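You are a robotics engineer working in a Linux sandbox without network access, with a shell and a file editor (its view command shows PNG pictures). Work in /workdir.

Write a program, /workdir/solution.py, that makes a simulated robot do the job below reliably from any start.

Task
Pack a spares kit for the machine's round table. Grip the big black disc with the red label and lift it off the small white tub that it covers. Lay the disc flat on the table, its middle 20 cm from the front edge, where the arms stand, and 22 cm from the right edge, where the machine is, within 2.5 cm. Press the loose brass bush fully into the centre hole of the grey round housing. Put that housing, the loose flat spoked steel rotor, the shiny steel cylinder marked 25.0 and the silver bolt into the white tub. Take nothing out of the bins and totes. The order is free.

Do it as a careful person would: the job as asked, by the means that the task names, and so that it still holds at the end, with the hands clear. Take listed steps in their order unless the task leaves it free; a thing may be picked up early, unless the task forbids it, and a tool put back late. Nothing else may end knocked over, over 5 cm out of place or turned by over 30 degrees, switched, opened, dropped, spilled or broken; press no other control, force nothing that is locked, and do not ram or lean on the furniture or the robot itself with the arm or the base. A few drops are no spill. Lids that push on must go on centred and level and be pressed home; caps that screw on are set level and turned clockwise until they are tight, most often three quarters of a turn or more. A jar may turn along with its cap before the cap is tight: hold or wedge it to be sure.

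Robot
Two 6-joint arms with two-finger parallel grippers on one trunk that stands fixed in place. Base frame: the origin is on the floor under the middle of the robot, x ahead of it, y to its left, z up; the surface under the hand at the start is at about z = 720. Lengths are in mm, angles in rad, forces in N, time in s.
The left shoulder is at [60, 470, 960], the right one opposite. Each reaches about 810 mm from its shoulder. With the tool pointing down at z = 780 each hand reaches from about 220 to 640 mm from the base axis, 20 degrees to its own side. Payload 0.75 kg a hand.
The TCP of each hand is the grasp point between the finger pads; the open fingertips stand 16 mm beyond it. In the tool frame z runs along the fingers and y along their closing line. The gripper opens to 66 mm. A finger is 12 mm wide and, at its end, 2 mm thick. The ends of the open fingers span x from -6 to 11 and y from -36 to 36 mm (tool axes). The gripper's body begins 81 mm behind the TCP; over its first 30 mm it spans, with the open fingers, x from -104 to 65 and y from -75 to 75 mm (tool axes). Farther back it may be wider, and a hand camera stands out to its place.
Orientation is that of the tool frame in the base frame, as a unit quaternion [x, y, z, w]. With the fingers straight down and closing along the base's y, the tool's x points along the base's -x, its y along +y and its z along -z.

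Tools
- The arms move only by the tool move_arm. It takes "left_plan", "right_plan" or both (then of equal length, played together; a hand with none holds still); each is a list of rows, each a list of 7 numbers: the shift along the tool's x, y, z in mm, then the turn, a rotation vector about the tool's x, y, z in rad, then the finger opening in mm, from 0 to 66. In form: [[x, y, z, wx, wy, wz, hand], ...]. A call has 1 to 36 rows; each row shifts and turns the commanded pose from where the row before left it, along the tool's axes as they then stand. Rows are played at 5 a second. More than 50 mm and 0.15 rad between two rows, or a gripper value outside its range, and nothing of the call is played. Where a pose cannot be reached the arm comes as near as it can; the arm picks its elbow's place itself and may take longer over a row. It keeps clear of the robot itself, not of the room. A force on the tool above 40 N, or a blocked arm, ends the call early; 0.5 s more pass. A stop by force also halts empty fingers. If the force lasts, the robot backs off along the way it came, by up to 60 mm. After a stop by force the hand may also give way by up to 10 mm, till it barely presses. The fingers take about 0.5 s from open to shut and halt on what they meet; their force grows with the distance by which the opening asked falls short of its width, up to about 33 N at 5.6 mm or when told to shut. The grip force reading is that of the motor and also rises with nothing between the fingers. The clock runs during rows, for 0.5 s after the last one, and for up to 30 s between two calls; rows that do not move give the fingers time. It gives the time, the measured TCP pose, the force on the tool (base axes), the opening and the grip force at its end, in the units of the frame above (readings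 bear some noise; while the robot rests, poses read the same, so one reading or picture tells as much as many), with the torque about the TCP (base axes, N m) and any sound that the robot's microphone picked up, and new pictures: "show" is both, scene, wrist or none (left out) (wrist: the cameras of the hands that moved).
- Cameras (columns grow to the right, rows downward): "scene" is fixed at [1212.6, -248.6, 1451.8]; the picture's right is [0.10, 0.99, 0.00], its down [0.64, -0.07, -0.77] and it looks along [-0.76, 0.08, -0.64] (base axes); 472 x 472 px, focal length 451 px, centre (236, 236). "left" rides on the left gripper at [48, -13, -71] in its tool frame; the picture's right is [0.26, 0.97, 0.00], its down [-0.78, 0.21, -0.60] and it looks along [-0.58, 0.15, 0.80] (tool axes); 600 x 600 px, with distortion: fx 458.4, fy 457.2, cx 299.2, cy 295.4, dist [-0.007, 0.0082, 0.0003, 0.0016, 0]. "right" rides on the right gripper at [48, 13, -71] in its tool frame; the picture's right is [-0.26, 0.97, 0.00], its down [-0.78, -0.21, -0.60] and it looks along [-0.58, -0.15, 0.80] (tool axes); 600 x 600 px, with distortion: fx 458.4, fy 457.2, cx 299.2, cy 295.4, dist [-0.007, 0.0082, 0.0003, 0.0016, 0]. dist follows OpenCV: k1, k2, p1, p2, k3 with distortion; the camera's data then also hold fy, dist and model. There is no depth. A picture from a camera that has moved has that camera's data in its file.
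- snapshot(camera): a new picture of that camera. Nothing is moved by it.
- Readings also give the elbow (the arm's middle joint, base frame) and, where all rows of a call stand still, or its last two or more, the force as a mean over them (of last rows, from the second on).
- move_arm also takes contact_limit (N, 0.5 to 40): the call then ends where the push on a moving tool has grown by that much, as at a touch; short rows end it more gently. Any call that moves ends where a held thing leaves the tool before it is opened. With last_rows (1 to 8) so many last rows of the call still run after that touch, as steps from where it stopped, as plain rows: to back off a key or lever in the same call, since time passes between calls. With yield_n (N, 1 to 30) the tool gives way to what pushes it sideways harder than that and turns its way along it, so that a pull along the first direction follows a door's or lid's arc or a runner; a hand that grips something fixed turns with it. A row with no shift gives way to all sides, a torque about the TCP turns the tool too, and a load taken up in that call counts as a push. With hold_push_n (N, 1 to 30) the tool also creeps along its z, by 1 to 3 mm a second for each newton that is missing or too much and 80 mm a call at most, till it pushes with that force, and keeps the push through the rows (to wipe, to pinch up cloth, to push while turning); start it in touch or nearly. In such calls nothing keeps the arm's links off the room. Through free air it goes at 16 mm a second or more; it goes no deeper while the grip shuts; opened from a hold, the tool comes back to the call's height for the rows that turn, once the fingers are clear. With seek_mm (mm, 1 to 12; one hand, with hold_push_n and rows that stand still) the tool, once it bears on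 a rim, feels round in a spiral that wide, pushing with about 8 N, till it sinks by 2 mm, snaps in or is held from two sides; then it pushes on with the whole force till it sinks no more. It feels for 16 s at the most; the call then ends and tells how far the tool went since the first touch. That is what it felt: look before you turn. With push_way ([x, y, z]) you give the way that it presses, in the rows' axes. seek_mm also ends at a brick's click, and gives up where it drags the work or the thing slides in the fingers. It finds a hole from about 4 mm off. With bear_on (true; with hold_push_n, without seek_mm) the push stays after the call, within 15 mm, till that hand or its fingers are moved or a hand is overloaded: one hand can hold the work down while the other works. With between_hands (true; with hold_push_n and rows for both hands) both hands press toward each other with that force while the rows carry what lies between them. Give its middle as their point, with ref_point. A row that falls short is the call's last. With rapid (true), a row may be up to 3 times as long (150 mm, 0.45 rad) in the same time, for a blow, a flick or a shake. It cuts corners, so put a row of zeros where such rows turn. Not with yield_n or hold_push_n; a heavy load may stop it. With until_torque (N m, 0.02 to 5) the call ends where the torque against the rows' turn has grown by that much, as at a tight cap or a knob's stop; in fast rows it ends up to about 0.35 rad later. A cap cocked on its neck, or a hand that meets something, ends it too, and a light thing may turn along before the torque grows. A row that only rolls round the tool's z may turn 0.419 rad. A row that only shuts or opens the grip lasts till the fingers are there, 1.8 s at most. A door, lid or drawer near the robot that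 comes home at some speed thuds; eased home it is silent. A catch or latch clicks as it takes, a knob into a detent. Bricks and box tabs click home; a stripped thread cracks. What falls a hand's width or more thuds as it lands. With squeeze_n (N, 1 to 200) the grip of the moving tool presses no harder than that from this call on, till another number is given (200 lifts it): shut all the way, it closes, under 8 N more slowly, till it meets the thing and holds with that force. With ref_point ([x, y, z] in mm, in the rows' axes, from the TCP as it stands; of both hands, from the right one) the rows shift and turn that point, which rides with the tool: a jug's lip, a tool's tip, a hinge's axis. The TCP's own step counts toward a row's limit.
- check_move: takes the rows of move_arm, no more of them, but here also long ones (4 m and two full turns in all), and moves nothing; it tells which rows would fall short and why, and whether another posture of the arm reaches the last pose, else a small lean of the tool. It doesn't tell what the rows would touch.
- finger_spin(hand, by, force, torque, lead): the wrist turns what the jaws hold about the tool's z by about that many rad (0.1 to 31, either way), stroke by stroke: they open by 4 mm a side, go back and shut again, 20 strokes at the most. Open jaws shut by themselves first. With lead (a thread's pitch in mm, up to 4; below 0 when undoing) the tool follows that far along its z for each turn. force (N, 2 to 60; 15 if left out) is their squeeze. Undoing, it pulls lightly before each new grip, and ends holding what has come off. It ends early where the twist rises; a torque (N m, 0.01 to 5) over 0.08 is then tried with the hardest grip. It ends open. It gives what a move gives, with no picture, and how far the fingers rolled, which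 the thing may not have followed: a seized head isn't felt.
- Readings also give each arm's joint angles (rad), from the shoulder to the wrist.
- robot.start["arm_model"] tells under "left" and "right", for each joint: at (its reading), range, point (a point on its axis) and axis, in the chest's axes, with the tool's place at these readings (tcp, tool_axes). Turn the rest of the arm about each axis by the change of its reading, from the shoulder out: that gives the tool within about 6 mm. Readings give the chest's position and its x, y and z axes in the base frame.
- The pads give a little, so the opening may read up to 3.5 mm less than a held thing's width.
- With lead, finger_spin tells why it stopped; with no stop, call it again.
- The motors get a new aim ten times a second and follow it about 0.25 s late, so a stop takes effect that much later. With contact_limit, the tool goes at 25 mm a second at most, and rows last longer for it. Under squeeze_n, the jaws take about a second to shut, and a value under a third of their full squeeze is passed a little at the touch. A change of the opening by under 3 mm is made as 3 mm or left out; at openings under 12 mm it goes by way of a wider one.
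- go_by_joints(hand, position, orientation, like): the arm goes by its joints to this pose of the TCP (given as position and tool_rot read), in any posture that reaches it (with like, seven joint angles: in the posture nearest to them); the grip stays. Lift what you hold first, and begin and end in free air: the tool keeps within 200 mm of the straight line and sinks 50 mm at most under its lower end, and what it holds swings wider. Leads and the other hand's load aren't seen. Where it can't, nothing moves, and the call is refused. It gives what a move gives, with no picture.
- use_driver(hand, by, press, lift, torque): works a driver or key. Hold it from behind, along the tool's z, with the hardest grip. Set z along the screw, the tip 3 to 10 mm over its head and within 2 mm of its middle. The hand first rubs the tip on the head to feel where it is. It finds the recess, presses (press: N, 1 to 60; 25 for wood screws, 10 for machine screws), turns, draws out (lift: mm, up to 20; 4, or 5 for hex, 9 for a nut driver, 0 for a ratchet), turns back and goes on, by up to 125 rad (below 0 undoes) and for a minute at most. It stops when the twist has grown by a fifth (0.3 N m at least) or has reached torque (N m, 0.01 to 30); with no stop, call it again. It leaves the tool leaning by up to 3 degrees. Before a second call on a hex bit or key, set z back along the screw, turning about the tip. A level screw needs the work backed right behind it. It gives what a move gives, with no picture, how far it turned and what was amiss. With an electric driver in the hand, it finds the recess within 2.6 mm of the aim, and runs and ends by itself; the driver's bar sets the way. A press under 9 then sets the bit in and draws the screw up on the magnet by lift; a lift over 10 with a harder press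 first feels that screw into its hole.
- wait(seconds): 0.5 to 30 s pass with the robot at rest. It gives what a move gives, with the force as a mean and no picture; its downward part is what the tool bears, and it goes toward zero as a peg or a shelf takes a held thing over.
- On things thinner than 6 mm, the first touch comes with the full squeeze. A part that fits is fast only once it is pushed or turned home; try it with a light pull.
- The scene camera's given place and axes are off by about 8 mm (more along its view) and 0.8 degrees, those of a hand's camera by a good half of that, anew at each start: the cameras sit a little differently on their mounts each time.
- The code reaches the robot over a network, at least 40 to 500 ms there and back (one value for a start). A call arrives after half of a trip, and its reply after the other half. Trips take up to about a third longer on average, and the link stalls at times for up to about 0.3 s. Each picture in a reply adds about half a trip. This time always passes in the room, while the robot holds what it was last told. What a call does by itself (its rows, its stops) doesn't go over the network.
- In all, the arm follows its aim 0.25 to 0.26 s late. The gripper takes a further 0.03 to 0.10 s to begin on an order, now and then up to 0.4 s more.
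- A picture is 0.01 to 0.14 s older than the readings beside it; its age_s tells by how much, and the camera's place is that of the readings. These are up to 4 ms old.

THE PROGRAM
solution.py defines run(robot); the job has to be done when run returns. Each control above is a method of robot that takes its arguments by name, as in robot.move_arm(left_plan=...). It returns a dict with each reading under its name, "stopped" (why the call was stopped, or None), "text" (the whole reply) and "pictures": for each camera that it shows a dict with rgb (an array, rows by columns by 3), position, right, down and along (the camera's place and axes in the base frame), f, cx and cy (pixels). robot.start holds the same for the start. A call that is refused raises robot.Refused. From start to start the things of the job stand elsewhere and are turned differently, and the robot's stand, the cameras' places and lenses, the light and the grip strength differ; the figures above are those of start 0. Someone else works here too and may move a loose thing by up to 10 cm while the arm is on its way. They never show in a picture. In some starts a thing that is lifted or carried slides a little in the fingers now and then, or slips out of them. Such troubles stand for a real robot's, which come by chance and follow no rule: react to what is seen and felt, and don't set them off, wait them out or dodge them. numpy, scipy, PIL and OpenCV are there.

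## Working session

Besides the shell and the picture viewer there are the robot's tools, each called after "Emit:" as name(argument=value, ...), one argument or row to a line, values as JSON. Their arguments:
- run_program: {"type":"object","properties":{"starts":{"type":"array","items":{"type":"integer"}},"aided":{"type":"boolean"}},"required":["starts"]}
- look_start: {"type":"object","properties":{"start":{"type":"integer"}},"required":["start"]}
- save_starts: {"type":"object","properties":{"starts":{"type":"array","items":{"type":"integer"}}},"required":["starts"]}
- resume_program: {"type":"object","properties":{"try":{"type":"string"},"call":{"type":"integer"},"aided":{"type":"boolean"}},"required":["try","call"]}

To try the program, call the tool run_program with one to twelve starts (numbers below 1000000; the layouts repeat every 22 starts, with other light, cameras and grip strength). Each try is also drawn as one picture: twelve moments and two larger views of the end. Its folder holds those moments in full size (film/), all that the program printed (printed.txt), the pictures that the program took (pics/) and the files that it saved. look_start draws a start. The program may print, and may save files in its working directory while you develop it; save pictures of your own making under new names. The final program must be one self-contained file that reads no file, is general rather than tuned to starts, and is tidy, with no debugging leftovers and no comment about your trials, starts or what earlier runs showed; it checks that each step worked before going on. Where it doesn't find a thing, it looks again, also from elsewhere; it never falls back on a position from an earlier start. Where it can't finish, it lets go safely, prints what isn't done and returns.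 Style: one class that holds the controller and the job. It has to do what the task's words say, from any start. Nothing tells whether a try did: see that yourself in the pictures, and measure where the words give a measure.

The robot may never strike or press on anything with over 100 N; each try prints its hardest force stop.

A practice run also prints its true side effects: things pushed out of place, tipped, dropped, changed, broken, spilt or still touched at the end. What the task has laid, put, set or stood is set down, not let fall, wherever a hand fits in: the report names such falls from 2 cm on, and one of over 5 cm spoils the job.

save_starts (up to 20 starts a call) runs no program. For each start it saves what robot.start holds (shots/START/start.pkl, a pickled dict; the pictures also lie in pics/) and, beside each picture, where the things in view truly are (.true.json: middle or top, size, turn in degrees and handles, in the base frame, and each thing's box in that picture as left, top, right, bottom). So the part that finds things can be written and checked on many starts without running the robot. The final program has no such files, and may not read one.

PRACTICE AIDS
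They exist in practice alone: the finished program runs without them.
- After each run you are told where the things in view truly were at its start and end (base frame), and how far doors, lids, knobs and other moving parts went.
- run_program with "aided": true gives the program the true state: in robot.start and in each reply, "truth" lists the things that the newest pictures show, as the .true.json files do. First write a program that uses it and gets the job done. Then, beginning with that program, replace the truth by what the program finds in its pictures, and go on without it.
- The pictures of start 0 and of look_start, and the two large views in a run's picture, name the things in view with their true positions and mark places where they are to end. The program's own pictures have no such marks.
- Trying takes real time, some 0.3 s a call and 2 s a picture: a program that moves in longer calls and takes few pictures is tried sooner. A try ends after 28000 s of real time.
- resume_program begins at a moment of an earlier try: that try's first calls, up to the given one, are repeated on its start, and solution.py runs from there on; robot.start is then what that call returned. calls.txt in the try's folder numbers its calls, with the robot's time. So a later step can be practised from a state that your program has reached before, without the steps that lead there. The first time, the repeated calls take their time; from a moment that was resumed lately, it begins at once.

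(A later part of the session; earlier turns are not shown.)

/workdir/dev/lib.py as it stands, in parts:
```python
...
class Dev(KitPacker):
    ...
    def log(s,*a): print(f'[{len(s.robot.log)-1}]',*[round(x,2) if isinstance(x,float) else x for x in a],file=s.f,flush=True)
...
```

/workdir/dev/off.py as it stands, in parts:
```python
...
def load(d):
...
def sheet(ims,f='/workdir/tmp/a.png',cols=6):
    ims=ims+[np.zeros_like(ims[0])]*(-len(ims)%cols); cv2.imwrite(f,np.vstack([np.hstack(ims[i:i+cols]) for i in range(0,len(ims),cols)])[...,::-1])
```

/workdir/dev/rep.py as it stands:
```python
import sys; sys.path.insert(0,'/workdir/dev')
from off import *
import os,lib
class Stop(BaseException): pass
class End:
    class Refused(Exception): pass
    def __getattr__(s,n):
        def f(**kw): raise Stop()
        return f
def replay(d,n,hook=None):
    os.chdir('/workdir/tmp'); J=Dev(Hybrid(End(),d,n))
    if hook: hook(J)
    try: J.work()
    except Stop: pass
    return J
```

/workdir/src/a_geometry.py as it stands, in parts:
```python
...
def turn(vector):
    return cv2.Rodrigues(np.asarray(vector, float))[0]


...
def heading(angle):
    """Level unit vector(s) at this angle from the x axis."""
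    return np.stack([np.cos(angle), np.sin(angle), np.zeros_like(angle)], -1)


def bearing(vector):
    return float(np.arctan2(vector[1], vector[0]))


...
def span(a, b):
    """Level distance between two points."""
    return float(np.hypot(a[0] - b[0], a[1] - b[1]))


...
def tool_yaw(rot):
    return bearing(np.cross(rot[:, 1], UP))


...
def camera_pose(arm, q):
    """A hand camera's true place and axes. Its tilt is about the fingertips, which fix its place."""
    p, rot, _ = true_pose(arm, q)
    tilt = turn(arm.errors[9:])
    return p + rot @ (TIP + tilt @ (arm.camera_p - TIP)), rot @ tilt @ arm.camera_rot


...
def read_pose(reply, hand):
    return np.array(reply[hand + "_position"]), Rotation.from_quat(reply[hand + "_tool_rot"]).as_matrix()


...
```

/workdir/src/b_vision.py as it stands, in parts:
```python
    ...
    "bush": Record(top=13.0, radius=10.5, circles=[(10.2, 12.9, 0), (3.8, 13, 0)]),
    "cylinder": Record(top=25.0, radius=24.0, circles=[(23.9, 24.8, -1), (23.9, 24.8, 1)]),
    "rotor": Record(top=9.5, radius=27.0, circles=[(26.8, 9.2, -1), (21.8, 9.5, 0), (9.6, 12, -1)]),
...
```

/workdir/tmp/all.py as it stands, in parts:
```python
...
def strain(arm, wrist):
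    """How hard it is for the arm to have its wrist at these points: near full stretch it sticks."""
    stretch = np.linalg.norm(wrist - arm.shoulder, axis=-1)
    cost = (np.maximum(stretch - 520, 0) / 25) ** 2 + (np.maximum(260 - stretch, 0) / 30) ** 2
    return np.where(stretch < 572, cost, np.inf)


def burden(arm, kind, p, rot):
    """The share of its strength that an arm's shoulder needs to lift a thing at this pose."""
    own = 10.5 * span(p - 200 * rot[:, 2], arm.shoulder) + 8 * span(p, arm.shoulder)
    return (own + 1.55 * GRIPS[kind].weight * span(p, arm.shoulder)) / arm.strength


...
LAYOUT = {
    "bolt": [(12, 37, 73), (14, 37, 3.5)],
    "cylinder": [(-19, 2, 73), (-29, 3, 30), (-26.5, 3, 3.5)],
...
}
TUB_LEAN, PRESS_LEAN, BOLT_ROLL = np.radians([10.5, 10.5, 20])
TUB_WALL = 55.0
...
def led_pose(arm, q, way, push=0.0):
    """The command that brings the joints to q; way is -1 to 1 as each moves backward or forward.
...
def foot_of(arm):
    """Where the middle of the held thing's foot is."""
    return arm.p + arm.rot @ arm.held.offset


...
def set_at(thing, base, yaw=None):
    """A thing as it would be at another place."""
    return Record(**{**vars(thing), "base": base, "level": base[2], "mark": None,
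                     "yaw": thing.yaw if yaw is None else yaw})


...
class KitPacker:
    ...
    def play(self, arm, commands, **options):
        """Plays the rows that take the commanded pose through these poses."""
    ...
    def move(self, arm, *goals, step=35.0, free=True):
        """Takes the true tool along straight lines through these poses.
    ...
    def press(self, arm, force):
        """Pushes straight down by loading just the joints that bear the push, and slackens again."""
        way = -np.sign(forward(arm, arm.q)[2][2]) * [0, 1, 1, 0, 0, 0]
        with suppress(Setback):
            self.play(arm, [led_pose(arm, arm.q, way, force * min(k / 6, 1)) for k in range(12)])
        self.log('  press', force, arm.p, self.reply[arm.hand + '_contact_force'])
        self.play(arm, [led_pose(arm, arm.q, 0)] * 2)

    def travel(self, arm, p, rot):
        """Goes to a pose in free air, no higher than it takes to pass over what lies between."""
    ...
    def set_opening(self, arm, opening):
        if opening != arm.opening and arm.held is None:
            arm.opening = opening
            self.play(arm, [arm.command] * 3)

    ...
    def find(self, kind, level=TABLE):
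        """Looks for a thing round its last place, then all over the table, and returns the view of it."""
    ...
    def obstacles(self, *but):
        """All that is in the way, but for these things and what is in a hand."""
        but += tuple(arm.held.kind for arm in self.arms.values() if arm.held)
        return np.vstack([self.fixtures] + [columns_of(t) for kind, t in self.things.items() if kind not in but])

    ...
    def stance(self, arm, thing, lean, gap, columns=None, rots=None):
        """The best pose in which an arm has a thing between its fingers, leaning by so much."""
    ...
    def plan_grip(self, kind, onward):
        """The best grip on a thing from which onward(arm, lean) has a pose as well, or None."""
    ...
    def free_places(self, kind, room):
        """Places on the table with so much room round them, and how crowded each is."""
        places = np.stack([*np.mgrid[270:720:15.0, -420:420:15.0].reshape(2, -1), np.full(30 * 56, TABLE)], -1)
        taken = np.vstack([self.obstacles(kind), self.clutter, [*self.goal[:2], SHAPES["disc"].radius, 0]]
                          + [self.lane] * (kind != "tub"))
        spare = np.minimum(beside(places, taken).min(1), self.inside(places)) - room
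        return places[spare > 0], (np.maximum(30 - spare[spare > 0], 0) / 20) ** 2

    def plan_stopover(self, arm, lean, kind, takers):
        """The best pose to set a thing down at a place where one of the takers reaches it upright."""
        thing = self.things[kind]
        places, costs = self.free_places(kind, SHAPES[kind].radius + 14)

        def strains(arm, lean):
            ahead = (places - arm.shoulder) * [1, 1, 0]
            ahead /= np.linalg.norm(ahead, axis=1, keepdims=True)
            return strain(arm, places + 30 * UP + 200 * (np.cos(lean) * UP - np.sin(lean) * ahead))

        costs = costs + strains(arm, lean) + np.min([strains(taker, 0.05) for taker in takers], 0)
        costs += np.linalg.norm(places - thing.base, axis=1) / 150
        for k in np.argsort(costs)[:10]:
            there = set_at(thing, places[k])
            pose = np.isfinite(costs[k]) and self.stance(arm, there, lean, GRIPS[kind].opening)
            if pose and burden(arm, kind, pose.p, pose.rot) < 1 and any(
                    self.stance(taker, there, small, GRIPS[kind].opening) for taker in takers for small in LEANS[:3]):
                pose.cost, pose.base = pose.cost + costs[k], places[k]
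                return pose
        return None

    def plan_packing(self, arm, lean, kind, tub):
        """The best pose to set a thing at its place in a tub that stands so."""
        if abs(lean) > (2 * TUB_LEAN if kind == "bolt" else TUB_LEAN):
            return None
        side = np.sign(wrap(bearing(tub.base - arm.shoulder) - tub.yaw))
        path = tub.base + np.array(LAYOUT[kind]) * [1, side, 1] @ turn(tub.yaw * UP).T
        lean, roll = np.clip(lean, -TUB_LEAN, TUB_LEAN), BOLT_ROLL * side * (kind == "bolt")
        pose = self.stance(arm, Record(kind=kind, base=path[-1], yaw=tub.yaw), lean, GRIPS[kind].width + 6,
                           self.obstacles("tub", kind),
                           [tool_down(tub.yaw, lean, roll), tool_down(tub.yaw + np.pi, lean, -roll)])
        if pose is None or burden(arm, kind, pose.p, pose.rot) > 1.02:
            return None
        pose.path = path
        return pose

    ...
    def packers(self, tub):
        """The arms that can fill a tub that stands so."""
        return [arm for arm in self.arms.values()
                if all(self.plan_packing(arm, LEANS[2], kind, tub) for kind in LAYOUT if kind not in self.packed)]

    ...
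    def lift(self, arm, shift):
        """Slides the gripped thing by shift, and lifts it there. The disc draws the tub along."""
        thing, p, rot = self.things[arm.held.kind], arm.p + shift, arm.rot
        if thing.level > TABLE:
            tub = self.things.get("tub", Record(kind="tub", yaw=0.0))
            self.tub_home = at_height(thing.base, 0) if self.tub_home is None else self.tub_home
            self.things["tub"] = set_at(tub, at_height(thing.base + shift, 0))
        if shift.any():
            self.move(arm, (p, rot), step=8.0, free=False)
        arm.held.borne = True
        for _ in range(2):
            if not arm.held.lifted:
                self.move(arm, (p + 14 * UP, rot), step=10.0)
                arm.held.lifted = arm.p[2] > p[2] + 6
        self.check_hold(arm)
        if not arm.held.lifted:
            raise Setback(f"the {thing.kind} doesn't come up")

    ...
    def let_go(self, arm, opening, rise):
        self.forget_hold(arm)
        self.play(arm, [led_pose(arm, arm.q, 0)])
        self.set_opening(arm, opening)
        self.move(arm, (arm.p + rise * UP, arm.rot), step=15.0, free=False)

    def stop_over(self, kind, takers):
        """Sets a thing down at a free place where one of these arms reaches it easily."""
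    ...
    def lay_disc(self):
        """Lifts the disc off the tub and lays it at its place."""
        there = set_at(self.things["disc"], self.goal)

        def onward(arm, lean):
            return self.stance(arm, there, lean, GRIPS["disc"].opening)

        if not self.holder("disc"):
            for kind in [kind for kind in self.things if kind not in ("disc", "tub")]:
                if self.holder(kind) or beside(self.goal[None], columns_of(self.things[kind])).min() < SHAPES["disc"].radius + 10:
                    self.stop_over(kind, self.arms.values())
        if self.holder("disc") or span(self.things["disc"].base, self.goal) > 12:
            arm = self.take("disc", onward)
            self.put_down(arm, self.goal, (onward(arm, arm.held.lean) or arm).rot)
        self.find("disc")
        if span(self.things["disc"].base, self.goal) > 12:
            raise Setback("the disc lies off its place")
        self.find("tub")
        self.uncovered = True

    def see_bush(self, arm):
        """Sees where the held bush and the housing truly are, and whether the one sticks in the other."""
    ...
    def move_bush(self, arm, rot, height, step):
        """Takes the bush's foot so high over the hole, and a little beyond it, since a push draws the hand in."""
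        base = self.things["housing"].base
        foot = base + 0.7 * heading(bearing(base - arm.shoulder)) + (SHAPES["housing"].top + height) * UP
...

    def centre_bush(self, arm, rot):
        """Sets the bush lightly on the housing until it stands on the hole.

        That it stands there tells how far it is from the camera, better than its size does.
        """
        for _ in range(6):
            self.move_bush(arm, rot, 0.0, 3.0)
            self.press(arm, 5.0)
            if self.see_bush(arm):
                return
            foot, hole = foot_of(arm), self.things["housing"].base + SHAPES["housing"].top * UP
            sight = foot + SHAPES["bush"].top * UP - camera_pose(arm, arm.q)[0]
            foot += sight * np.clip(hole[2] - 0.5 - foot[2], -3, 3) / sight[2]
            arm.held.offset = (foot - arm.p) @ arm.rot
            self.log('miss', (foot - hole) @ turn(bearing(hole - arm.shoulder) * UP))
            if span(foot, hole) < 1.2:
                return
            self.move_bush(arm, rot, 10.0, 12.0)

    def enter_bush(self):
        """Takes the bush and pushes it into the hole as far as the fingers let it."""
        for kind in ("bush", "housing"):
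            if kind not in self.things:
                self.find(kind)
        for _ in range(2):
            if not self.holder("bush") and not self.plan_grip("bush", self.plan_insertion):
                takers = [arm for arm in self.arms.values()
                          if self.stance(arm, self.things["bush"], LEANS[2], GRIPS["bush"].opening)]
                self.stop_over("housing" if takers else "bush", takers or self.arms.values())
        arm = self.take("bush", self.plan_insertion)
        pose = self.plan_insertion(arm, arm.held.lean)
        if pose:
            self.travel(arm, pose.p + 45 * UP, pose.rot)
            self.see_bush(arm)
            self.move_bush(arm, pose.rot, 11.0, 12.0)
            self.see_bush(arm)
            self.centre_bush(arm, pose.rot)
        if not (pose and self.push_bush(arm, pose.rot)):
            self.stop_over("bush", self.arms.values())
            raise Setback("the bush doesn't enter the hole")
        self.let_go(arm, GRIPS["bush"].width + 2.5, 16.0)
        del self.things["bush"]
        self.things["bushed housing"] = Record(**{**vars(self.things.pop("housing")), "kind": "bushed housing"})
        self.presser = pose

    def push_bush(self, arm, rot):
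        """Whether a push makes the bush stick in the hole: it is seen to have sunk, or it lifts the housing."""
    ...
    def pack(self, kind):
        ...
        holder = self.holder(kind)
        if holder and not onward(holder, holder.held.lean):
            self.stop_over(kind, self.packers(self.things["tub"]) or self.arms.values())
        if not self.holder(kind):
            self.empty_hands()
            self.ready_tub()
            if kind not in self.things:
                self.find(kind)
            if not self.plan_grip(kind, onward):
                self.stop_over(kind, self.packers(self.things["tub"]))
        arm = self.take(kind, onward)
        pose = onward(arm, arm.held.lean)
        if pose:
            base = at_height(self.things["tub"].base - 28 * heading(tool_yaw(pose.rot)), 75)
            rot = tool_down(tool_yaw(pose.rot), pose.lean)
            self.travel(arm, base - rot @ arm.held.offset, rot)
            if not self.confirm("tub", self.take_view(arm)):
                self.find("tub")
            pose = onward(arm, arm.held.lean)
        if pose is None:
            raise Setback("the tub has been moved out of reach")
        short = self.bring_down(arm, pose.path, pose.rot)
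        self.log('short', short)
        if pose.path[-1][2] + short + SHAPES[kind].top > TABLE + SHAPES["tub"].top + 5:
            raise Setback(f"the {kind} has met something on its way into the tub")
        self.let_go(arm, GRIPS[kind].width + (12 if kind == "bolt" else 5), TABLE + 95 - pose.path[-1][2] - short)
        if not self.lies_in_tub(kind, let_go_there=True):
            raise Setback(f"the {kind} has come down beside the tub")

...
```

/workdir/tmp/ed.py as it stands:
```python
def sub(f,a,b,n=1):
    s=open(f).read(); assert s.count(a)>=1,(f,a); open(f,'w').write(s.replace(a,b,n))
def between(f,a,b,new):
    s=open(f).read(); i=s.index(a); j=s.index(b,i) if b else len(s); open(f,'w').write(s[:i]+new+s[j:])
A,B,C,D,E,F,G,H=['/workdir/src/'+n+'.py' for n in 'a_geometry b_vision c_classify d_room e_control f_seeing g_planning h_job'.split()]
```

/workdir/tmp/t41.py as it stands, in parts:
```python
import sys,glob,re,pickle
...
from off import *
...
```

View /workdir/runs/028_start12/film.png

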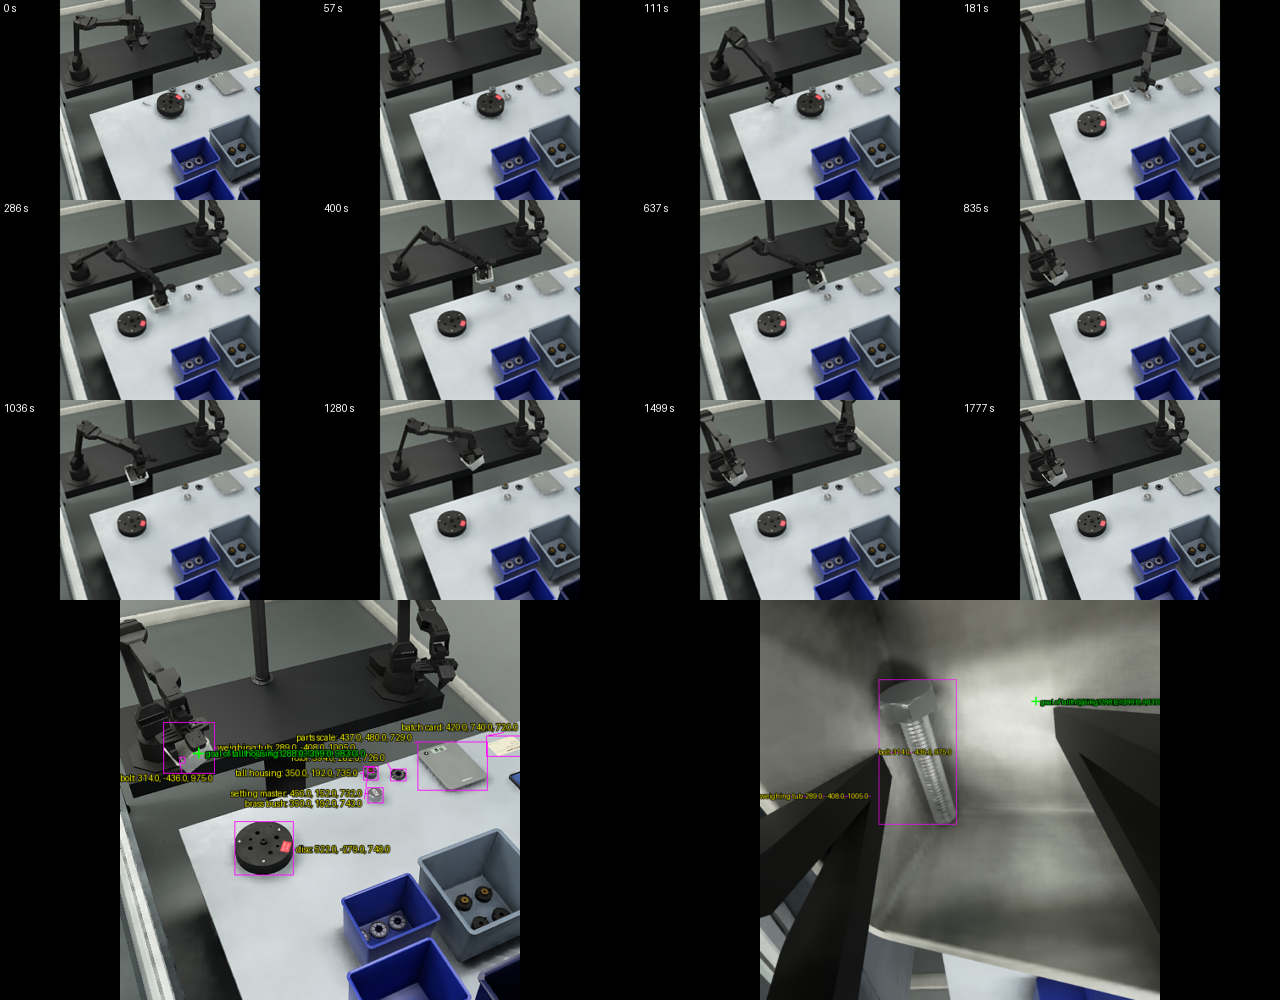

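```bash
cd /workdir; awk -F'[][]' '$2>=100 && $2<=121' runs/028_start12/out.txt | cut -c1-170; python3 - <<'E'
import sys; sys.path.insert(0,'/workdir/dev')
from off import *
L=pickle.load(open('/workdir/runs/028_start12/log.pkl','rb'))
for i in range(111,121):
    n,kw,r=L[i]
    if n=='move_arm':
        p,R=read_pose(r,'right'); print(i,n,p,'z axis',R[:,2].round(2),'yaw',np.degrees(tool_yaw(R)).round(),r['right_finger_gap'],r['right_gripper_force'],r['right_contact_force'],len(kw.get('right_plan',[])),kw.get('right_plan',[[0]*7])[-1][6])
    else: print(i,n,[(t['name'],t['centre'],t['tilt']) for t in r['truth'] if 'tub' in t['name'] or t['name']=='bolt'])
ims=[L[i][2]['pictures']['right']['rgb'] for i in range(110,123) if L[i][0]=='snapshot']
sheet(ims[:3],cols=3)
E
```

```text
[100]   see bushed housing [332.8  95.5 720.3] yaw -0 fit 0.91 view 1.00 truth ([339.0, 97.0, 735.0], 720.0, -174.0, 0)
[100]       -> [332.9  95.5 720. ]
[100] proud 0.02 [736.0, 749.0]
[100] grip bolt right lean 5.0 yaw 42.41 cost 5.75 draw [0. 0. 0.] []
[102]   mv l t 255.4 to [ 300.  420. 1000.] err [-0.3 -0.   1.6] D 343 F [2.9, 0.4, 2.2] gap 65.7  
[103]   mv r t 259.8 to [ 368. -217.  814.] err [-1.  -1.4 -0.6] D 384 F [-1.2, -0.1, -2.8] gap 27.9  
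[104]   see bolt [ 375.8 -209.8  720. ] yaw 41 fit 0.89 view 1.00 truth ([381.0, -209.0, 729.0], 720.0, 39.0, 0)
[104]       -> [ 375.8 -209.8  720. ]
[105]   mv r t 263.1 to [ 371. -214.  775.] err [-2.  -0.8  0.3] D 384 F [-2.4, -0.6, -0.5] gap 27.9  
[106]   mv r t 265.1 to [ 372. -213.  760.] err [-1.  -1.3 -0.2] D 386 F [-2.9, -2.7, -2.4] gap 27.9  
[107]   mv r t 267.4 to [ 373. -212.  740.] err [-0.5  0.1  0.3] D 389 F [-1.1, 0.5, -1.1] gap 27.9  
[110]   mv r t 272.6 to [ 373. -212.  754.] err [-0.5 -0.7 -1.8] D 389 F [1.2, 1.2, -4.3] gap 8.4 bolt 
[111]   mv r t 278.2 to [439. -91. 815.] err [ 1.1  0.3 -1. ] D 528 F [13.3, 12.7, -1.5] gap 8.4 bolt 
[112]   see tub [436.8 -58.7 720.2] yaw 1 fit 0.94 view 0.50 truth ([444.0, -58.0, 750.0], 720.0, -89.0, 0)
[112]       -> [437.4 -58.5 720. ]
[113]   mv r t 282.1 to [467. -50. 812.] err [0.9 0.6 0.1] D 529 F [2.9, 3.2, -1.8] gap 8.4 bolt 
[114]   mv r t 285.7 to [467. -48. 740.] err [3.1 2.8 4.3] D 531 F [4.5, 5.7, -3.4] gap 8.4 bolt 
[114] short 2.27
[117]   mv r t 296.4 to [472. -44. 836.] err [0.5 0.1 2.4] D 534 F [-2.2, -3.0, -3.9] gap 16.5  
[119]   mv r t 306.4 to [ 358. -108.  953.] err [ 0.3 -1.9  1.7] D 498 F [-1.9, -3.5, -2.2] gap 17.7  
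[120]   see tub NONE truth ([337.0, -97.0, 971.0], 920.0, -135.0, 21)
[121]   mv r t 310.6 to [ 401. -172.  997.] err [ 0.9 -0.5  0.7] D 505 F [-1.8, -1.9, -3.2] gap 17.9  
111 move_arm [444.9 -82.1 810.9] z axis [ 0.1  0.1 -1. ] yaw 93.0 8.4 32.5 [13.3, 12.7, -1.5] 24 0.0
112 snapshot [('weighing tub', [444.0, -58.0, 750.0], 0), ('bolt', [448.0, -87.0, 803.0], 1)]
113 move_arm [469.9 -37.5 812.1] z axis [ 0.4  0.1 -0.9] yaw 93.0 8.4 32.9 [2.9, 3.2, -1.8] 12 0.0
114 move_arm [471.2 -32.6 744.7] z axis [ 0.4  0.1 -0.9] yaw 94.0 8.4 33.2 [4.5, 5.7, -3.4] 14 0.0
115 move_arm [471.6 -32.5 744.8] z axis [ 0.4  0.1 -0.9] yaw 93.0 8.4 32.9 [-0.1, 0.7, -2.1] 1 0.0
116 move_arm [472.3 -32.  746.7] z axis [ 0.4  0.1 -0.9] yaw 93.0 16.3 0.1 [-1.4, -3.9, -1.7] 3 22.0
117 move_arm [473.9 -32.8 838.6] z axis [ 0.4  0.1 -0.9] yaw 93.0 16.5 0.1 [-2.2, -3.0, -3.9] 14 22.0
118 move_arm [474.1 -33.1 838.8] z axis [ 0.4  0.1 -0.9] yaw 93.0 17.3 0.0 [3.1, 5.4, -0.8] 3 66.0
119 move_arm [ 363.2 -101.3  952.5] z axis [ 0.1  0.  -1. ] yaw 49.0 17.7 0.1 [-1.9, -3.5, -2.2] 15 66.0
120 snapshot [('weighing tub', [337.0, -97.0, 971.0], 21), ('bolt', [369.0, -109.0, 940.0], 21)]
```

View /workdir/tmp/a.png

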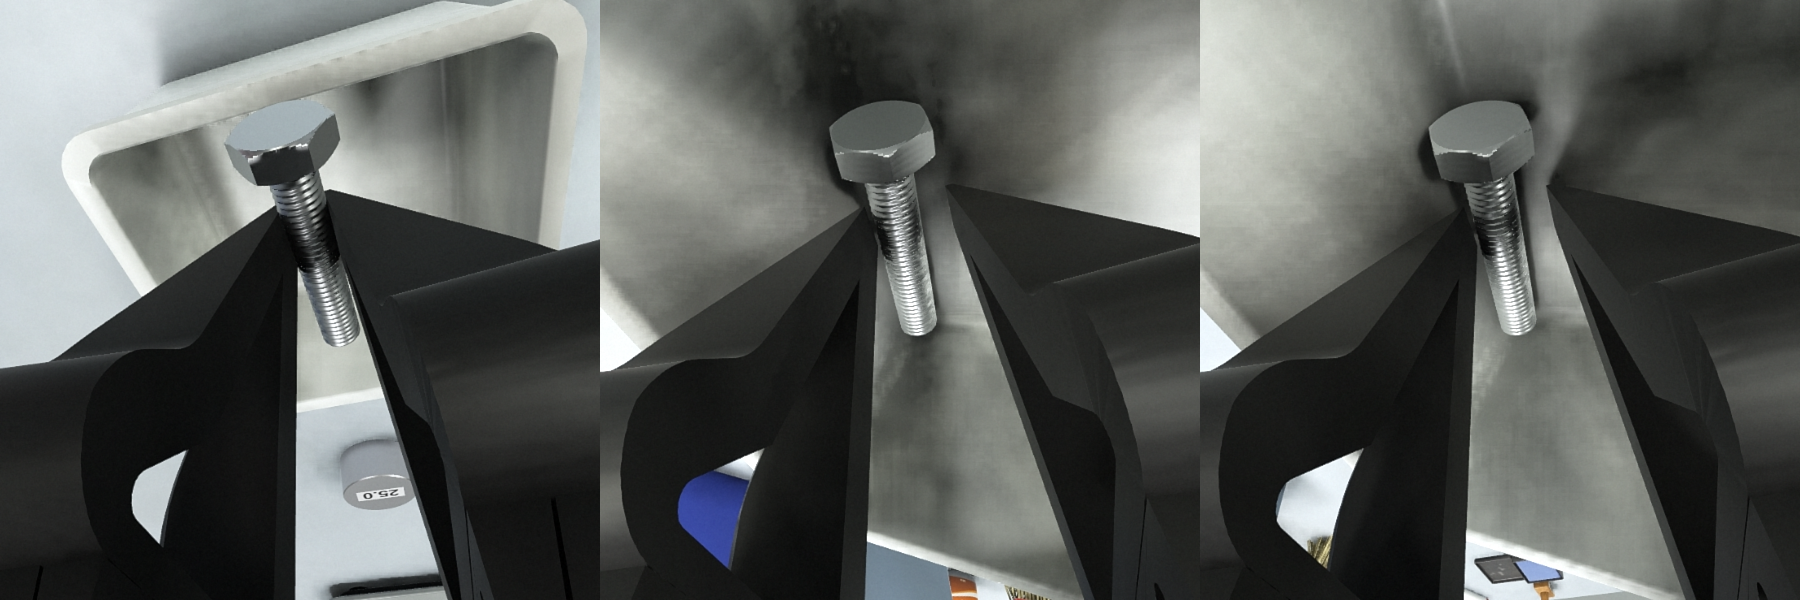

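```bash
cd /workdir; for d in runs/02[5-8]_*; do echo -n "$(basename $d): "; grep -A1 "short" $d/out.txt | grep " mv " | sed 's/.*gap //' | tr '\n' ' '; echo; done; python3 tmp/t41.py 028_start10 028_start14 028_start6 028_start12| cut -c1-100;  awk -F'[][]' '$2>=59 && $2<=92' runs/028_start10/out.txt | grep "mv\|press" | cut -c1-110
```

```text
025_start0: 
025_start1: 
025_start2: 
025_start8: 
026_start4: 22.2   53.1   53.8   59.4   
026_start5: 22.4   53.1   52.8   58.6   
026_start6: 
026_start8: 22.3   53.3   52.6   59.0   
027_start4: 22.4   53.1   52.6   58.6   
027_start6: 22.4   53.2   53.6   59.2   
027_start7: 22.5   53.2   52.8   59.0   
027_start9: 22.5   53.1   53.3   59.0   
028_start10: 22.3   53.2   53.2   59.4   
028_start11: 22.4   53.3   53.0   59.3   
028_start12: 16.5   
028_start14: 22.4   53.2   52.6   59.1   
028_start16: 22.4   53.4   
028_start6: 22.4   53.2   52.8   58.6   
[57] rel [-1.   1.1 58. ] | true [0. 1.] [778.0, 791.0] tilt 0 0 [377.0, -24.0, 735.0]
[59] rel [ 1.4 -1.  33.9] | true [ 2. -1.] [753.0, 766.0] tilt 0 0 [377.0, -24.0, 735.0]
[63] rel [ 0.2 -0.3 23.6] | true [ 1. -1.] [742.0, 755.0] tilt 1 0 [378.0, -24.0, 735.0]
[68] rel [ 1.3 -0.3 23.1] | true [ 2. -1.] [742.0, 755.0] tilt 1 0 [378.0, -24.0, 735.0]
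[73] rel [-0.5 -0.4 23.2] | true [ 0. -1.] [742.0, 755.0] tilt 1 0 [378.0, -23.0, 735.0]
[78] rel [ 1.3 -1.7 25. ] | true [ 3. -2.] [744.0, 757.0] tilt 1 0 [377.0, -22.0, 735.0]
[83] rel [ 1.4 -0.4 23.6] | true [2. 0.] [744.0, 757.0] tilt 0 0 [377.0, -22.0, 735.0]
[88] rel [-0.8  0.8 21.1] | true [-1.  1.] [742.0, 755.0] tilt 1 0 [378.0, -22.0, 735.0]
[92] rel [-1.4  3.1 22.3] | true [-1.  3.] [742.0, 755.0] tilt 2 0 [378.0, -22.0, 735.0]
[94] rel [ 2.  -1.4 35.3] | true [ 3. -2.] [755.0, 768.0] tilt 0 0 [378.0, -22.0, 735.0]
[110] rel [-0.3  0.2 61.3] | true [1. 0.] [781.0, 794.0] tilt 0 0 [378.0, -22.0, 735.0]
[112] rel [ 1.5 -0.  31.9] | true [2. 0.] [751.0, 764.0] tilt 0 0 [378.0, -22.0, 735.0]
[116] rel [ 0.1  0.2 22.7] | true [1. 0.] [742.0, 755.0] tilt 1 0 [378.0, -23.0, 735.0]
[119] rel [-1.3  1.  18.7] | true [0. 0.] [737.0, 751.0] tilt 2 0 [377.0, -20.0, 735.0]
[58] rel [-0.3 -0.1 56.8] | true [-1.  0.] [776.0, 790.0] tilt 2 0 [272.0, 138.0, 735.0]
[60] rel [ 0.7 -2.6 32.8] | true [ 0. -2.] [753.0, 767.0] tilt 2 0 [272.0, 138.0, 735.0]
[64] rel [-1.4  1.  20.5] | true [-2.  2.] [742.0, 755.0] tilt 2 0 [272.0, 138.0, 735.0]
[69] rel [-3.4  2.8 21.5] | true [-4.  3.] [742.0, 755.0] tilt 2 0 [272.0, 138.0, 735.0]
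[74] rel [-0.5  1.  20.7] | true [-1.  1.] [742.0, 755.0] tilt 2 0 [272.0, 139.0, 735.0]
[79] rel [ 0.5 -0.1 19.1] | true [0. 1.] [741.0, 756.0] tilt 4 0 [271.0, 139.0, 735.0]
[82] rel [ 2.7 -2.3 14.9] | true [ 1. -1.] [735.0, 757.0] tilt 20 0 [268.0, 142.0, 735.0]
[57] rel [-0.8  0.2 60.6] | true [ 0. -1.] [779.0, 792.0] tilt 0 0 [368.0, 76.0, 735.0]
[59] rel [ 0.9 -0.6 34.2] | true [ 2. -2.] [752.0, 765.0] tilt 0 0 [368.0, 76.0, 735.0]
[63] rel [ 1.1 -1.2 24.6] | true [ 3. -2.] [742.0, 755.0] tilt 0 0 [368.0, 76.0, 735.0]
[68] rel [-0.8  0.6 22.5] | true [0. 0.] [741.0, 754.0] tilt 0 0 [368.0, 78.0, 735.0]
[71] rel [-0.9  0.7 19. ] | true [0. 0.] [737.0, 751.0] tilt 1 0 [368.0, 80.0, 735.0]
[69] rel [-0.8  1.3 59.9] | true [-1.  2.] [780.0, 793.0] tilt 0 0 [341.0, 95.0, 735.0]
[71] rel [ 1.  -1.4 33.6] | true [ 1. -1.] [754.0, 767.0] tilt 0 0 [341.0, 95.0, 735.0]
[75] rel [ 0.  -0.2 20. ] | true [0. 0.] [740.0, 753.0] tilt 0 0 [341.0, 95.0, 735.0]
[78] rel [-1.2  1.  19.8] | true [1. 0.] [737.0, 750.0] tilt 0 0 [340.0, 96.0, 735.0]
[60]   mv l t 160.8 to [381. -26. 767.] err [ 0.2 -0.9  0.6] D 556 F [0.1, 1.7, -2.1] gap 19.2 bush 
[61]   press 5.0 [381.7 -26.9 767.1] [-1.2, 1.6, 9.5]
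[64]   mv l t 167.3 to [381. -26. 778.] err [ 1.6  0.7 -0.2] D 556 F [7.8, -11.4, -2.0] gap 19.2 bush 
[65]   mv l t 169.9 to [381. -26. 768.] err [ 2.1 -1.2  1.2] D 556 F [-0.1, 0.3, -2.4] gap 19.2 bush 
[66]   press 5.0 [382.9 -26.1 767.1] [3.1, -4.4, 8.9]
[69]   mv l t 176.4 to [381. -26. 778.] err [ 1.2 -0.5  1.1] D 556 F [-5.3, 9.0, -2.3] gap 19.2 bush 
[70]   mv l t 179.2 to [381. -26. 768.] err [0.1 0.1 0. ] D 556 F [-7.6, 10.0, -1.9] gap 19.2 bush 
[71]   press 5.0 [380.  -23.9 766. ] [-8.2, 11.4, 7.5]
[74]   mv l t 185.7 to [380. -24. 778.] err [-0.7  0.8 -0.4] D 554 F [-0.1, -1.3, -2.8] gap 19.2 bush 
[75]   mv l t 188.3 to [380. -24. 768.] err [ 1.1 -1.5  1.5] D 556 F [-1.1, 1.4, -2.0] gap 19.2 bush 
[76]   press 5.0 [381.2 -25.  767.2] [3.5, -6.4, 10.0]
[79]   mv l t 194.8 to [380. -23. 780.] err [ 0.1  0.2 -1.2] D 554 F [3.4, -6.9, -1.6] gap 19.2 bush 
[80]   mv l t 197.5 to [380. -23. 770.] err [ 0.9 -0.7  1.2] D 554 F [-8.7, 12.1, -1.3] gap 19.2 bush 
[81]   press 5.0 [380.  -23.1 767.3] [-6.3, 9.2, 6.5]
[84]   mv l t 203.9 to [379. -23. 780.] err [ 0.1  1.3 -0.6] D 553 F [-2.0, 2.7, -2.7] gap 19.2 bush 
[85]   mv l t 206.6 to [379. -23. 770.] err [-0.8  0.5 -2.4] D 552 F [-5.3, 5.2, -4.0] gap 19.0 bush 
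[86]   press 5.0 [378.7 -22.5 767.6] [-0.2, 1.7, 9.1]
[89]   mv l t 213.1 to [381. -24. 778.] err [ 1.6 -1.3  0.4] D 555 F [9.2, -14.0, -1.3] gap 19.0 bush 
[90]   press 16.0 [379.7 -20.7 767.2] [8.6, -13.0, 14.3]
```

```bash
cd /workdir; cat > tmp/t45.py <<'E'
import sys; sys.path.insert(0,'/workdir/dev')
from rep import *
J=replay('028_start16',101)
print({k:t.base for k,t in J.things.items()},J.goal,J.front.point,J.lane[:,:3],len(J.clutter),J.clutter[:,:2].min(0,initial=1e4),J.clutter[:,:2].max(0,initial=0))
print([a.hand for a in J.packers(J.things['tub'])])
R=J.arms['right']; Lf=J.arms['left']
for kind in ('cylinder','rotor'):
    pl,c=J.free_places(kind,SHAPES[kind].radius+14)
    near=[(p[:2].tolist(),round(float(np.linalg.norm(p+230*UP-R.shoulder))),round(float(np.linalg.norm(p+230*UP-Lf.shoulder)))) for p in pl if p[0]<400 and -150<p[1]<150]
    print(kind,near)
    for lean in LEANS: print(np.degrees(lean),bool(J.stance(Lf,J.things[kind],lean,66)),J.plan_stopover(Lf,lean,kind,[R]) is not None)
E
python3 tmp/t45.py
```

```text
Setback: no hand gets at the cylinder
{'disc': array([ 514.9, -326.4,  720. ]), 'cylinder': array([525.7, 155.6, 720. ]), 'rotor': array([386.3, 287. , 720. ]), 'tub': array([446.4, -73.8, 720. ]), 'bushed housing': array([336.1,  37.3, 720.2])} [ 515.6 -325.9  720. ] [ 312.  -204.8  720. ] [[471.9 -45.8  96. ]
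 [464.9 -52.9  96. ]
 [458.  -60.1  96. ]
 [451.  -67.3  96. ]
 [444.  -74.5  96. ]] 294 [310.  25.] [840. 530.]
['right']
cylinder [([345.0, 105.0], 642, 463), ([345.0, 120.0], 655, 452), ([345.0, 135.0], 669, 440), ([360.0, 105.0], 649, 473), ([360.0, 120.0], 662, 461), ([360.0, 135.0], 675, 450), ([375.0, 90.0], 643, 494), ([375.0, 105.0], 656, 482), ([375.0, 120.0], 669, 471), ([375.0, 135.0], 682, 460), ([390.0, 75.0], 637, 515), ([390.0, 90.0], 650, 503), ([390.0, 105.0], 663, 492), ([390.0, 120.0], 676, 481), ([390.0, 135.0], 689, 470)]
0.0 True False
5.0 True False
10.0 True False
14.999999999999998 True False
20.0 True False
26.0 True False
32.0 True False
38.0 True False
-8.0 True False
-16.0 True False
rotor [([345.0, 105.0], 642, 463), ([345.0, 120.0], 655, 452), ([345.0, 135.0], 669, 440), ([360.0, 105.0], 649, 473), ([360.0, 120.0], 662, 461), ([360.0, 135.0], 675, 450), ([375.0, 90.0], 643, 494), ([375.0, 105.0], 656, 482), ([375.0, 120.0], 669, 471), ([375.0, 135.0], 682, 460), ([390.0, 75.0], 637, 515), ([390.0, 90.0], 650, 503), ([390.0, 105.0], 663, 492), ([390.0, 120.0], 676, 481), ([390.0, 135.0], 689, 470)]
0.0 True False
5.0 True False
10.0 True False
14.999999999999998 True False
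20.0 True False
26.0 True False
32.0 True False
38.0 True False
-8.0 True False
-16.0 True False
```

```bash
cd /workdir; cat > tmp/e3.py <<'E'
import sys; sys.path.insert(0,'/workdir/tmp')
from ed import *
sub(E,'"bolt": [(12, 37, 73), (14, 37, 3.5)]','"bolt": [(12, 35, 73), (14, 37, 3.5)]')
sub(E,'np.radians([10.5, 10.5, 20])','np.radians([10.5, 10.5, 15])')
sub(H,'(12 if kind == "bolt" else 5)','(7 if kind == "bolt" else 5)')
sub(H,'''        self.set_opening(arm, opening)
        self.move(arm, (arm.p + rise''','''        self.set_opening(arm, opening)
        if arm.gap < opening - 2.5:  # fingers that are spread against two walls would take them along
            self.set_opening(arm, arm.gap - 3)
        self.move(arm, (arm.p + rise''')
sub(E,'''        """Pushes straight down by loading just the joints that bear the push, and slackens again."""''',
'''        """Pushes straight down by loading just the joints that bear the push, and slackens again.

        Returns by how much the tool comes up in that.
        """''')
sub(E,'''        self.play(arm, [led_pose(arm, arm.q, 0)] * 2)

''','''        lowest = arm.p[2]
        self.play(arm, [led_pose(arm, arm.q, 0)] * 2)
        return arm.p[2] - lowest

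''')
between(H,'    def centre_bush(','    def enter_bush(','''    def centre_bush(self, arm, rot):
        """Sets the bush lightly on the housing, again and again; whether it comes to stand on the hole.

        That it stands there tells how far it is from the camera, better than its size does.
        """
        for _ in range(9):
            self.move_bush(arm, rot, 0.0, 3.0)
            height = max(self.press(arm, 4.0), 0) - 0.5
            if self.see_bush(arm):
                return True
            foot, hole = foot_of(arm), self.things["housing"].base + SHAPES["housing"].top * UP
            sight = foot + SHAPES["bush"].top * UP - camera_pose(arm, arm.q)[0]
            foot += sight * np.clip(hole[2] + height - foot[2], -3, 3) / sight[2]
            arm.held.offset = (foot - arm.p) @ arm.rot
            self.log('miss', (foot - hole) @ turn(bearing(hole - arm.shoulder) * UP))
            if span(foot, hole + 0.3 * heading(bearing(hole - arm.shoulder))) < 1.4:
                return True
            self.move_bush(arm, rot, 14.0, 12.0)
        return False

''')
sub(H,'''            self.see_bush(arm)
            self.centre_bush(arm, pose.rot)
        if not (pose and self.push_bush(arm, pose.rot)):''','''            self.see_bush(arm)
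        if not (pose and self.centre_bush(arm, pose.rot) and self.push_bush(arm, pose.rot)):''')
sub(H,'self.move_bush(arm, pose.rot, 11.0, 12.0)','self.move_bush(arm, pose.rot, 14.0, 12.0)')
sub(H,'''        self.find("disc")
        if span''','''        self.lane = self.lane[:0]
        self.find("disc")
        if span''')
sub(H,'''            if not self.plan_grip(kind, onward):
                self.stop_over(kind, self.packers(self.things["tub"]))
''','''            for _ in range(2):
                if not self.plan_grip(kind, onward):
                    self.stop_over(kind, self.packers(self.things["tub"]))
''')
between(G,'    def plan_stopover(','    def plan_packing(','''    def plan_stopover(self, arm, lean, kind, takers):
        """The best pose to set a thing down where one of the takers reaches it: upright, or else leaning."""
        thing = self.things[kind]
        places, crowding = self.free_places(kind, SHAPES[kind].radius + 10)

        def strains(arm, lean):
            ahead = (places - arm.shoulder) * [1, 1, 0]
            ahead /= np.linalg.norm(ahead, axis=1, keepdims=True)
            return strain(arm, places + 30 * UP + 200 * (np.cos(lean) * UP - np.sin(lean) * ahead))

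        own = crowding + strains(arm, lean) + np.linalg.norm(places - thing.base, axis=1) / 150
        for leans, extra in ((LEANS[:3], 0), (LEANS[4:7], 20)):
            costs = own + extra + np.min([strains(taker, leans[1]) for taker in takers], 0)
            for k in np.argsort(costs)[:10]:
                there = set_at(thing, places[k])
                pose = np.isfinite(costs[k]) and self.stance(arm, there, lean, GRIPS[kind].opening)
                if pose and burden(arm, kind, pose.p, pose.rot) < 1 and any(
                        self.stance(taker, there, slant, GRIPS[kind].opening) for taker in takers for slant in leans):
                    pose.cost, pose.base = pose.cost + costs[k], places[k]
                    return pose
        return None

''')
sub(G,'''np.vstack([self.obstacles(kind), self.clutter, [*self.goal[:2], SHAPES["disc"].radius, 0]]
                          + [self.lane] * (kind != "tub"))''','''np.vstack([self.obstacles(kind), self.clutter, self.lane, [*self.goal[:2], SHAPES["disc"].radius, 0]])''')
E
cat > tmp/t46.py <<'E'
import sys; sys.path.insert(0,'/workdir/dev')
from rep import *
J=replay('028_start16',101)
J.robot=J.f=None
pickle.dump({k:v for k,v in vars(J).items() if k not in('views','reply')},open('/workdir/tmp/J16.pkl','wb'))
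E
python3 tmp/t46.py; python3 tmp/e3.py; cat > tmp/t47.py <<'E'
import sys,time; sys.path.insert(0,'/workdir/dev')
from off import *
J=Dev.__new__(Dev); vars(J).update(pickle.load(open('/workdir/tmp/J16.pkl','rb'))); J.lane=J.lane[:0]
R=J.arms['right']; Lf=J.arms['left']
for kind in ('cylinder','rotor'):
    t=time.time(); g=J.plan_grip(kind,lambda arm,lean:J.plan_stopover(arm,lean,kind,[R])); p=J.plan_stopover(g.arm,g.lean,kind,[R])
    print(kind,g.arm.hand,np.degrees(g.lean),g.cost,p.base,p.cost,time.time()-t)
E
python3 tmp/t47.py
```

```text
Setback: no hand gets at the cylinder
cylinder left 14.999999999999998 4.511897133181951 [345. -30. 720.] 3.498007792175895 0.24997997283935547
rotor left 14.999999999999998 5.732216201613955 [345. -30. 720.] 4.444171182799861 0.2971506118774414
```

```bash
cd /workdir; awk -F'[][]' '$2>=111 && $2<=131' runs/028_start14/out.txt | cut -c1-150; awk -F'[][]' '$2>=156 && $2<=166' runs/028_start14/out.txt | cut -c1-150; grep "^\[22\]" runs/028_start14/out.txt | tail -9 | cut -c1-120
```

```text
[111]   see bushed housing [262.6 145.  720. ] yaw -0 fit 0.85 view 1.00 truth ([260.0, 150.0, 735.0], 720.0, -44.0, 0)
[111]       -> [262.5 145.  720. ]
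[111] proud 0.16 [736.0, 749.0]
[111] grip bolt right lean 10.0 yaw 126.65 cost 6.6 draw [0. 0. 0.] []
[113]   mv l t 268.1 to [ 300.  420. 1000.] err [-1.   0.9  1.5] D 342 F [0.8, 0.8, -2.2] gap 65.8  
[114]   mv r t 275.1 to [280. -17. 814.] err [0.1 0.2 0.7] D 492 F [-4.5, -6.9, -2.4] gap 28.0  
[115]   see bolt [269.   -0.2 720. ] yaw 127 fit 0.77 view 1.00 truth ([273.0, 0.0, 729.0], 720.0, 126.0, 0)
[115]       -> [269.   -0.2 720. ]
[116]   mv r t 278.7 to [276.  -9. 775.] err [-0.9 -1.5 -1.5] D 492 F [-1.3, 0.2, -1.3] gap 28.0  
[117]   mv r t 280.6 to [274.  -7. 760.] err [1.7 0.1 0.5] D 495 F [-3.6, -6.7, -1.4] gap 28.0  
[118]   mv r t 282.9 to [272.  -4. 740.] err [2.5 1.3 2.7] D 498 F [-3.9, -8.3, 0.8] gap 28.0  
[119]   mv r t 284.8 to [272.  -4. 740.] err [3.1 2.7 2.1] D 499 F [-2.3, -4.6, -0.6] gap 27.7  
[119] SETBACK something is in the way of the right hand
[120]   mv r t 287.7 to [275.  -2. 792.] err [0.2 0.3 0.5] D 499 F [3.4, 7.1, -1.5] gap 28.0  
[120] grip bolt right lean 5.0 yaw 127.44 cost 6.87 draw [0. 0. 0.] []
[121]   mv r t 291.0 to [284.  -2. 814.] err [-0.3  0.7 -1.2] D 536 F [0.3, 2.4, -2.2] gap 28.0  
[122]   see bolt [268.6   0.  720. ] yaw 128 fit 0.79 view 1.00 truth ([273.0, 0.0, 729.0], 720.0, 126.0, 0)
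[122]       -> [268.6   0.  720. ]
[123]   mv r t 294.4 to [277.  -2. 775.] err [-0.1  0.4  0.5] D 530 F [5.1, 8.7, -1.5] gap 28.0  
[124]   mv r t 296.3 to [275.  -2. 760.] err [-1.  -1.1 -2.4] D 527 F [4.3, 7.3, -2.4] gap 28.0  
[125]   mv r t 298.2 to [275.  -2. 760.] err [-1.  -0.7 -0.1] D 528 F [-1.9, -4.8, -1.8] gap 28.0  
[126]   mv r t 300.7 to [272.  -2. 740.] err [ 1.1 -0.   3.7] D 529 F [3.6, 4.0, 4.0] gap 26.9  
[127]   mv r t 302.6 to [272.  -2. 740.] err [1.  0.1 3.8] D 528 F [-0.7, -3.2, 2.9] gap 27.2  
[130]   mv r t 307.4 to [273.  -1. 758.] err [ 0.8 -0.1 -0.4] D 530 F [0.1, 1.1, -3.7] gap 8.4 bolt 
[131]   mv r t 314.3 to [439. -98. 819.] err [-1.2  0.3 -1. ] D 522 F [3.8, 4.6, -1.7] gap 8.4 bolt 
[156]   mv l t 371.9 to [301.  -5. 799.] err [ 0.  -1.5  2.6] D 514 F [2.6, -2.4, -2.2] gap 66.1  
[156] grip cylinder right lean 5.0 yaw 62.84 cost 0.44 draw [0. 0. 0.] []
[157]   mv l t 378.0 to [ 300.  420. 1000.] err [0.3 1.5 3.5] D 345 F [-0.3, -1.8, -2.2] gap 66.1  
[158]   mv r t 383.5 to [297.  -8. 839.] err [ 0.6  1.1 -0. ] D 508 F [4.4, 10.7, -0.8] gap 65.5  
[159]   see cylinder [301.3  -1.9 719.9] yaw 0 fit 1.00 view 1.00 truth ([300.0, 3.0, 732.0], 720.0, -174.0, 0)
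[159]       -> [301.3  -1.9 720. ]
[160]   mv r t 386.7 to [301.  -2. 771.] err [-0.6 -1.2  1.9] D 508 F [1.1, 1.7, -0.7] gap 65.5  
[161]   see cylinder NONE truth ([375.0, 66.0, 732.0], 720.0, -174.0, 0)
[162]   mv r t 390.7 to [252. -44. 938.] err [ 1.6 -1.7  1.5] D 526 F [-0.6, -0.4, -0.3] gap 65.5  
[163]   see cylinder [380.3  62.3 713.7] yaw 0 fit 0.90 view 1.00 truth ([375.0, 66.0, 732.0], 720.0, -174.0, 0)
[163]       -> [376.7  58.  719.9]
[163] SETBACK no hand gets at the cylinder
[164]   mv r t 393.2 to [254. -48. 939.] err [ 0.5 -0.2  0.1] D 523 F [0.8, 3.0, 0.3] gap 65.5  
[164] grip cylinder left lean 5.0 yaw -52.47 cost 0.98 draw [0. 0. 0.] []
[165]   mv r t 398.6 to [ 300. -420. 1000.] err [ 1.9 -1.1  2.1] D 345 F [2.5, -1.0, 2.6] gap 65.5  
[166]   mv l t 404.0 to [373.  62. 839.] err [ 0.3  0.2 -1.9] D 502 F [0.9, -1.7, -1.3] gap 66.1  
[22]     disc [494.3  -8.  745. ] truth err [ 0.3 -8. ]
[22]     housing [273.4 133.4 720. ] truth err [ 1.4 -4.6]
[22]     bush [386.1 154.1 720. ] truth err [ 2.1 -5.9]
[22]     cylinder [486.8 210.6 720. ] truth err [ 3.8 -7.4]
[22]     rotor [357.4 272.8 720. ] truth err [ 3.4 -5.2]
[22]     bolt [269.6  -2.1 720. ] truth err [-3.4 -2.1]
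[22]     left [ 0.7  0.2 -0.7  0.5 -0.8  0.5] [-0.   0.   1.5] [-0.2 -0.1 -0. ]
[22]     right [ 0.6  0.2 -0.2 -3.5  1.7 -0.1] [ 0.  -0.   2.6] [ 0.1  0.  -0. ]
[22] grip disc right lean 26.0 yaw 46.78 cost 6.33 draw [-54.8 -58.3   0. ] []
```

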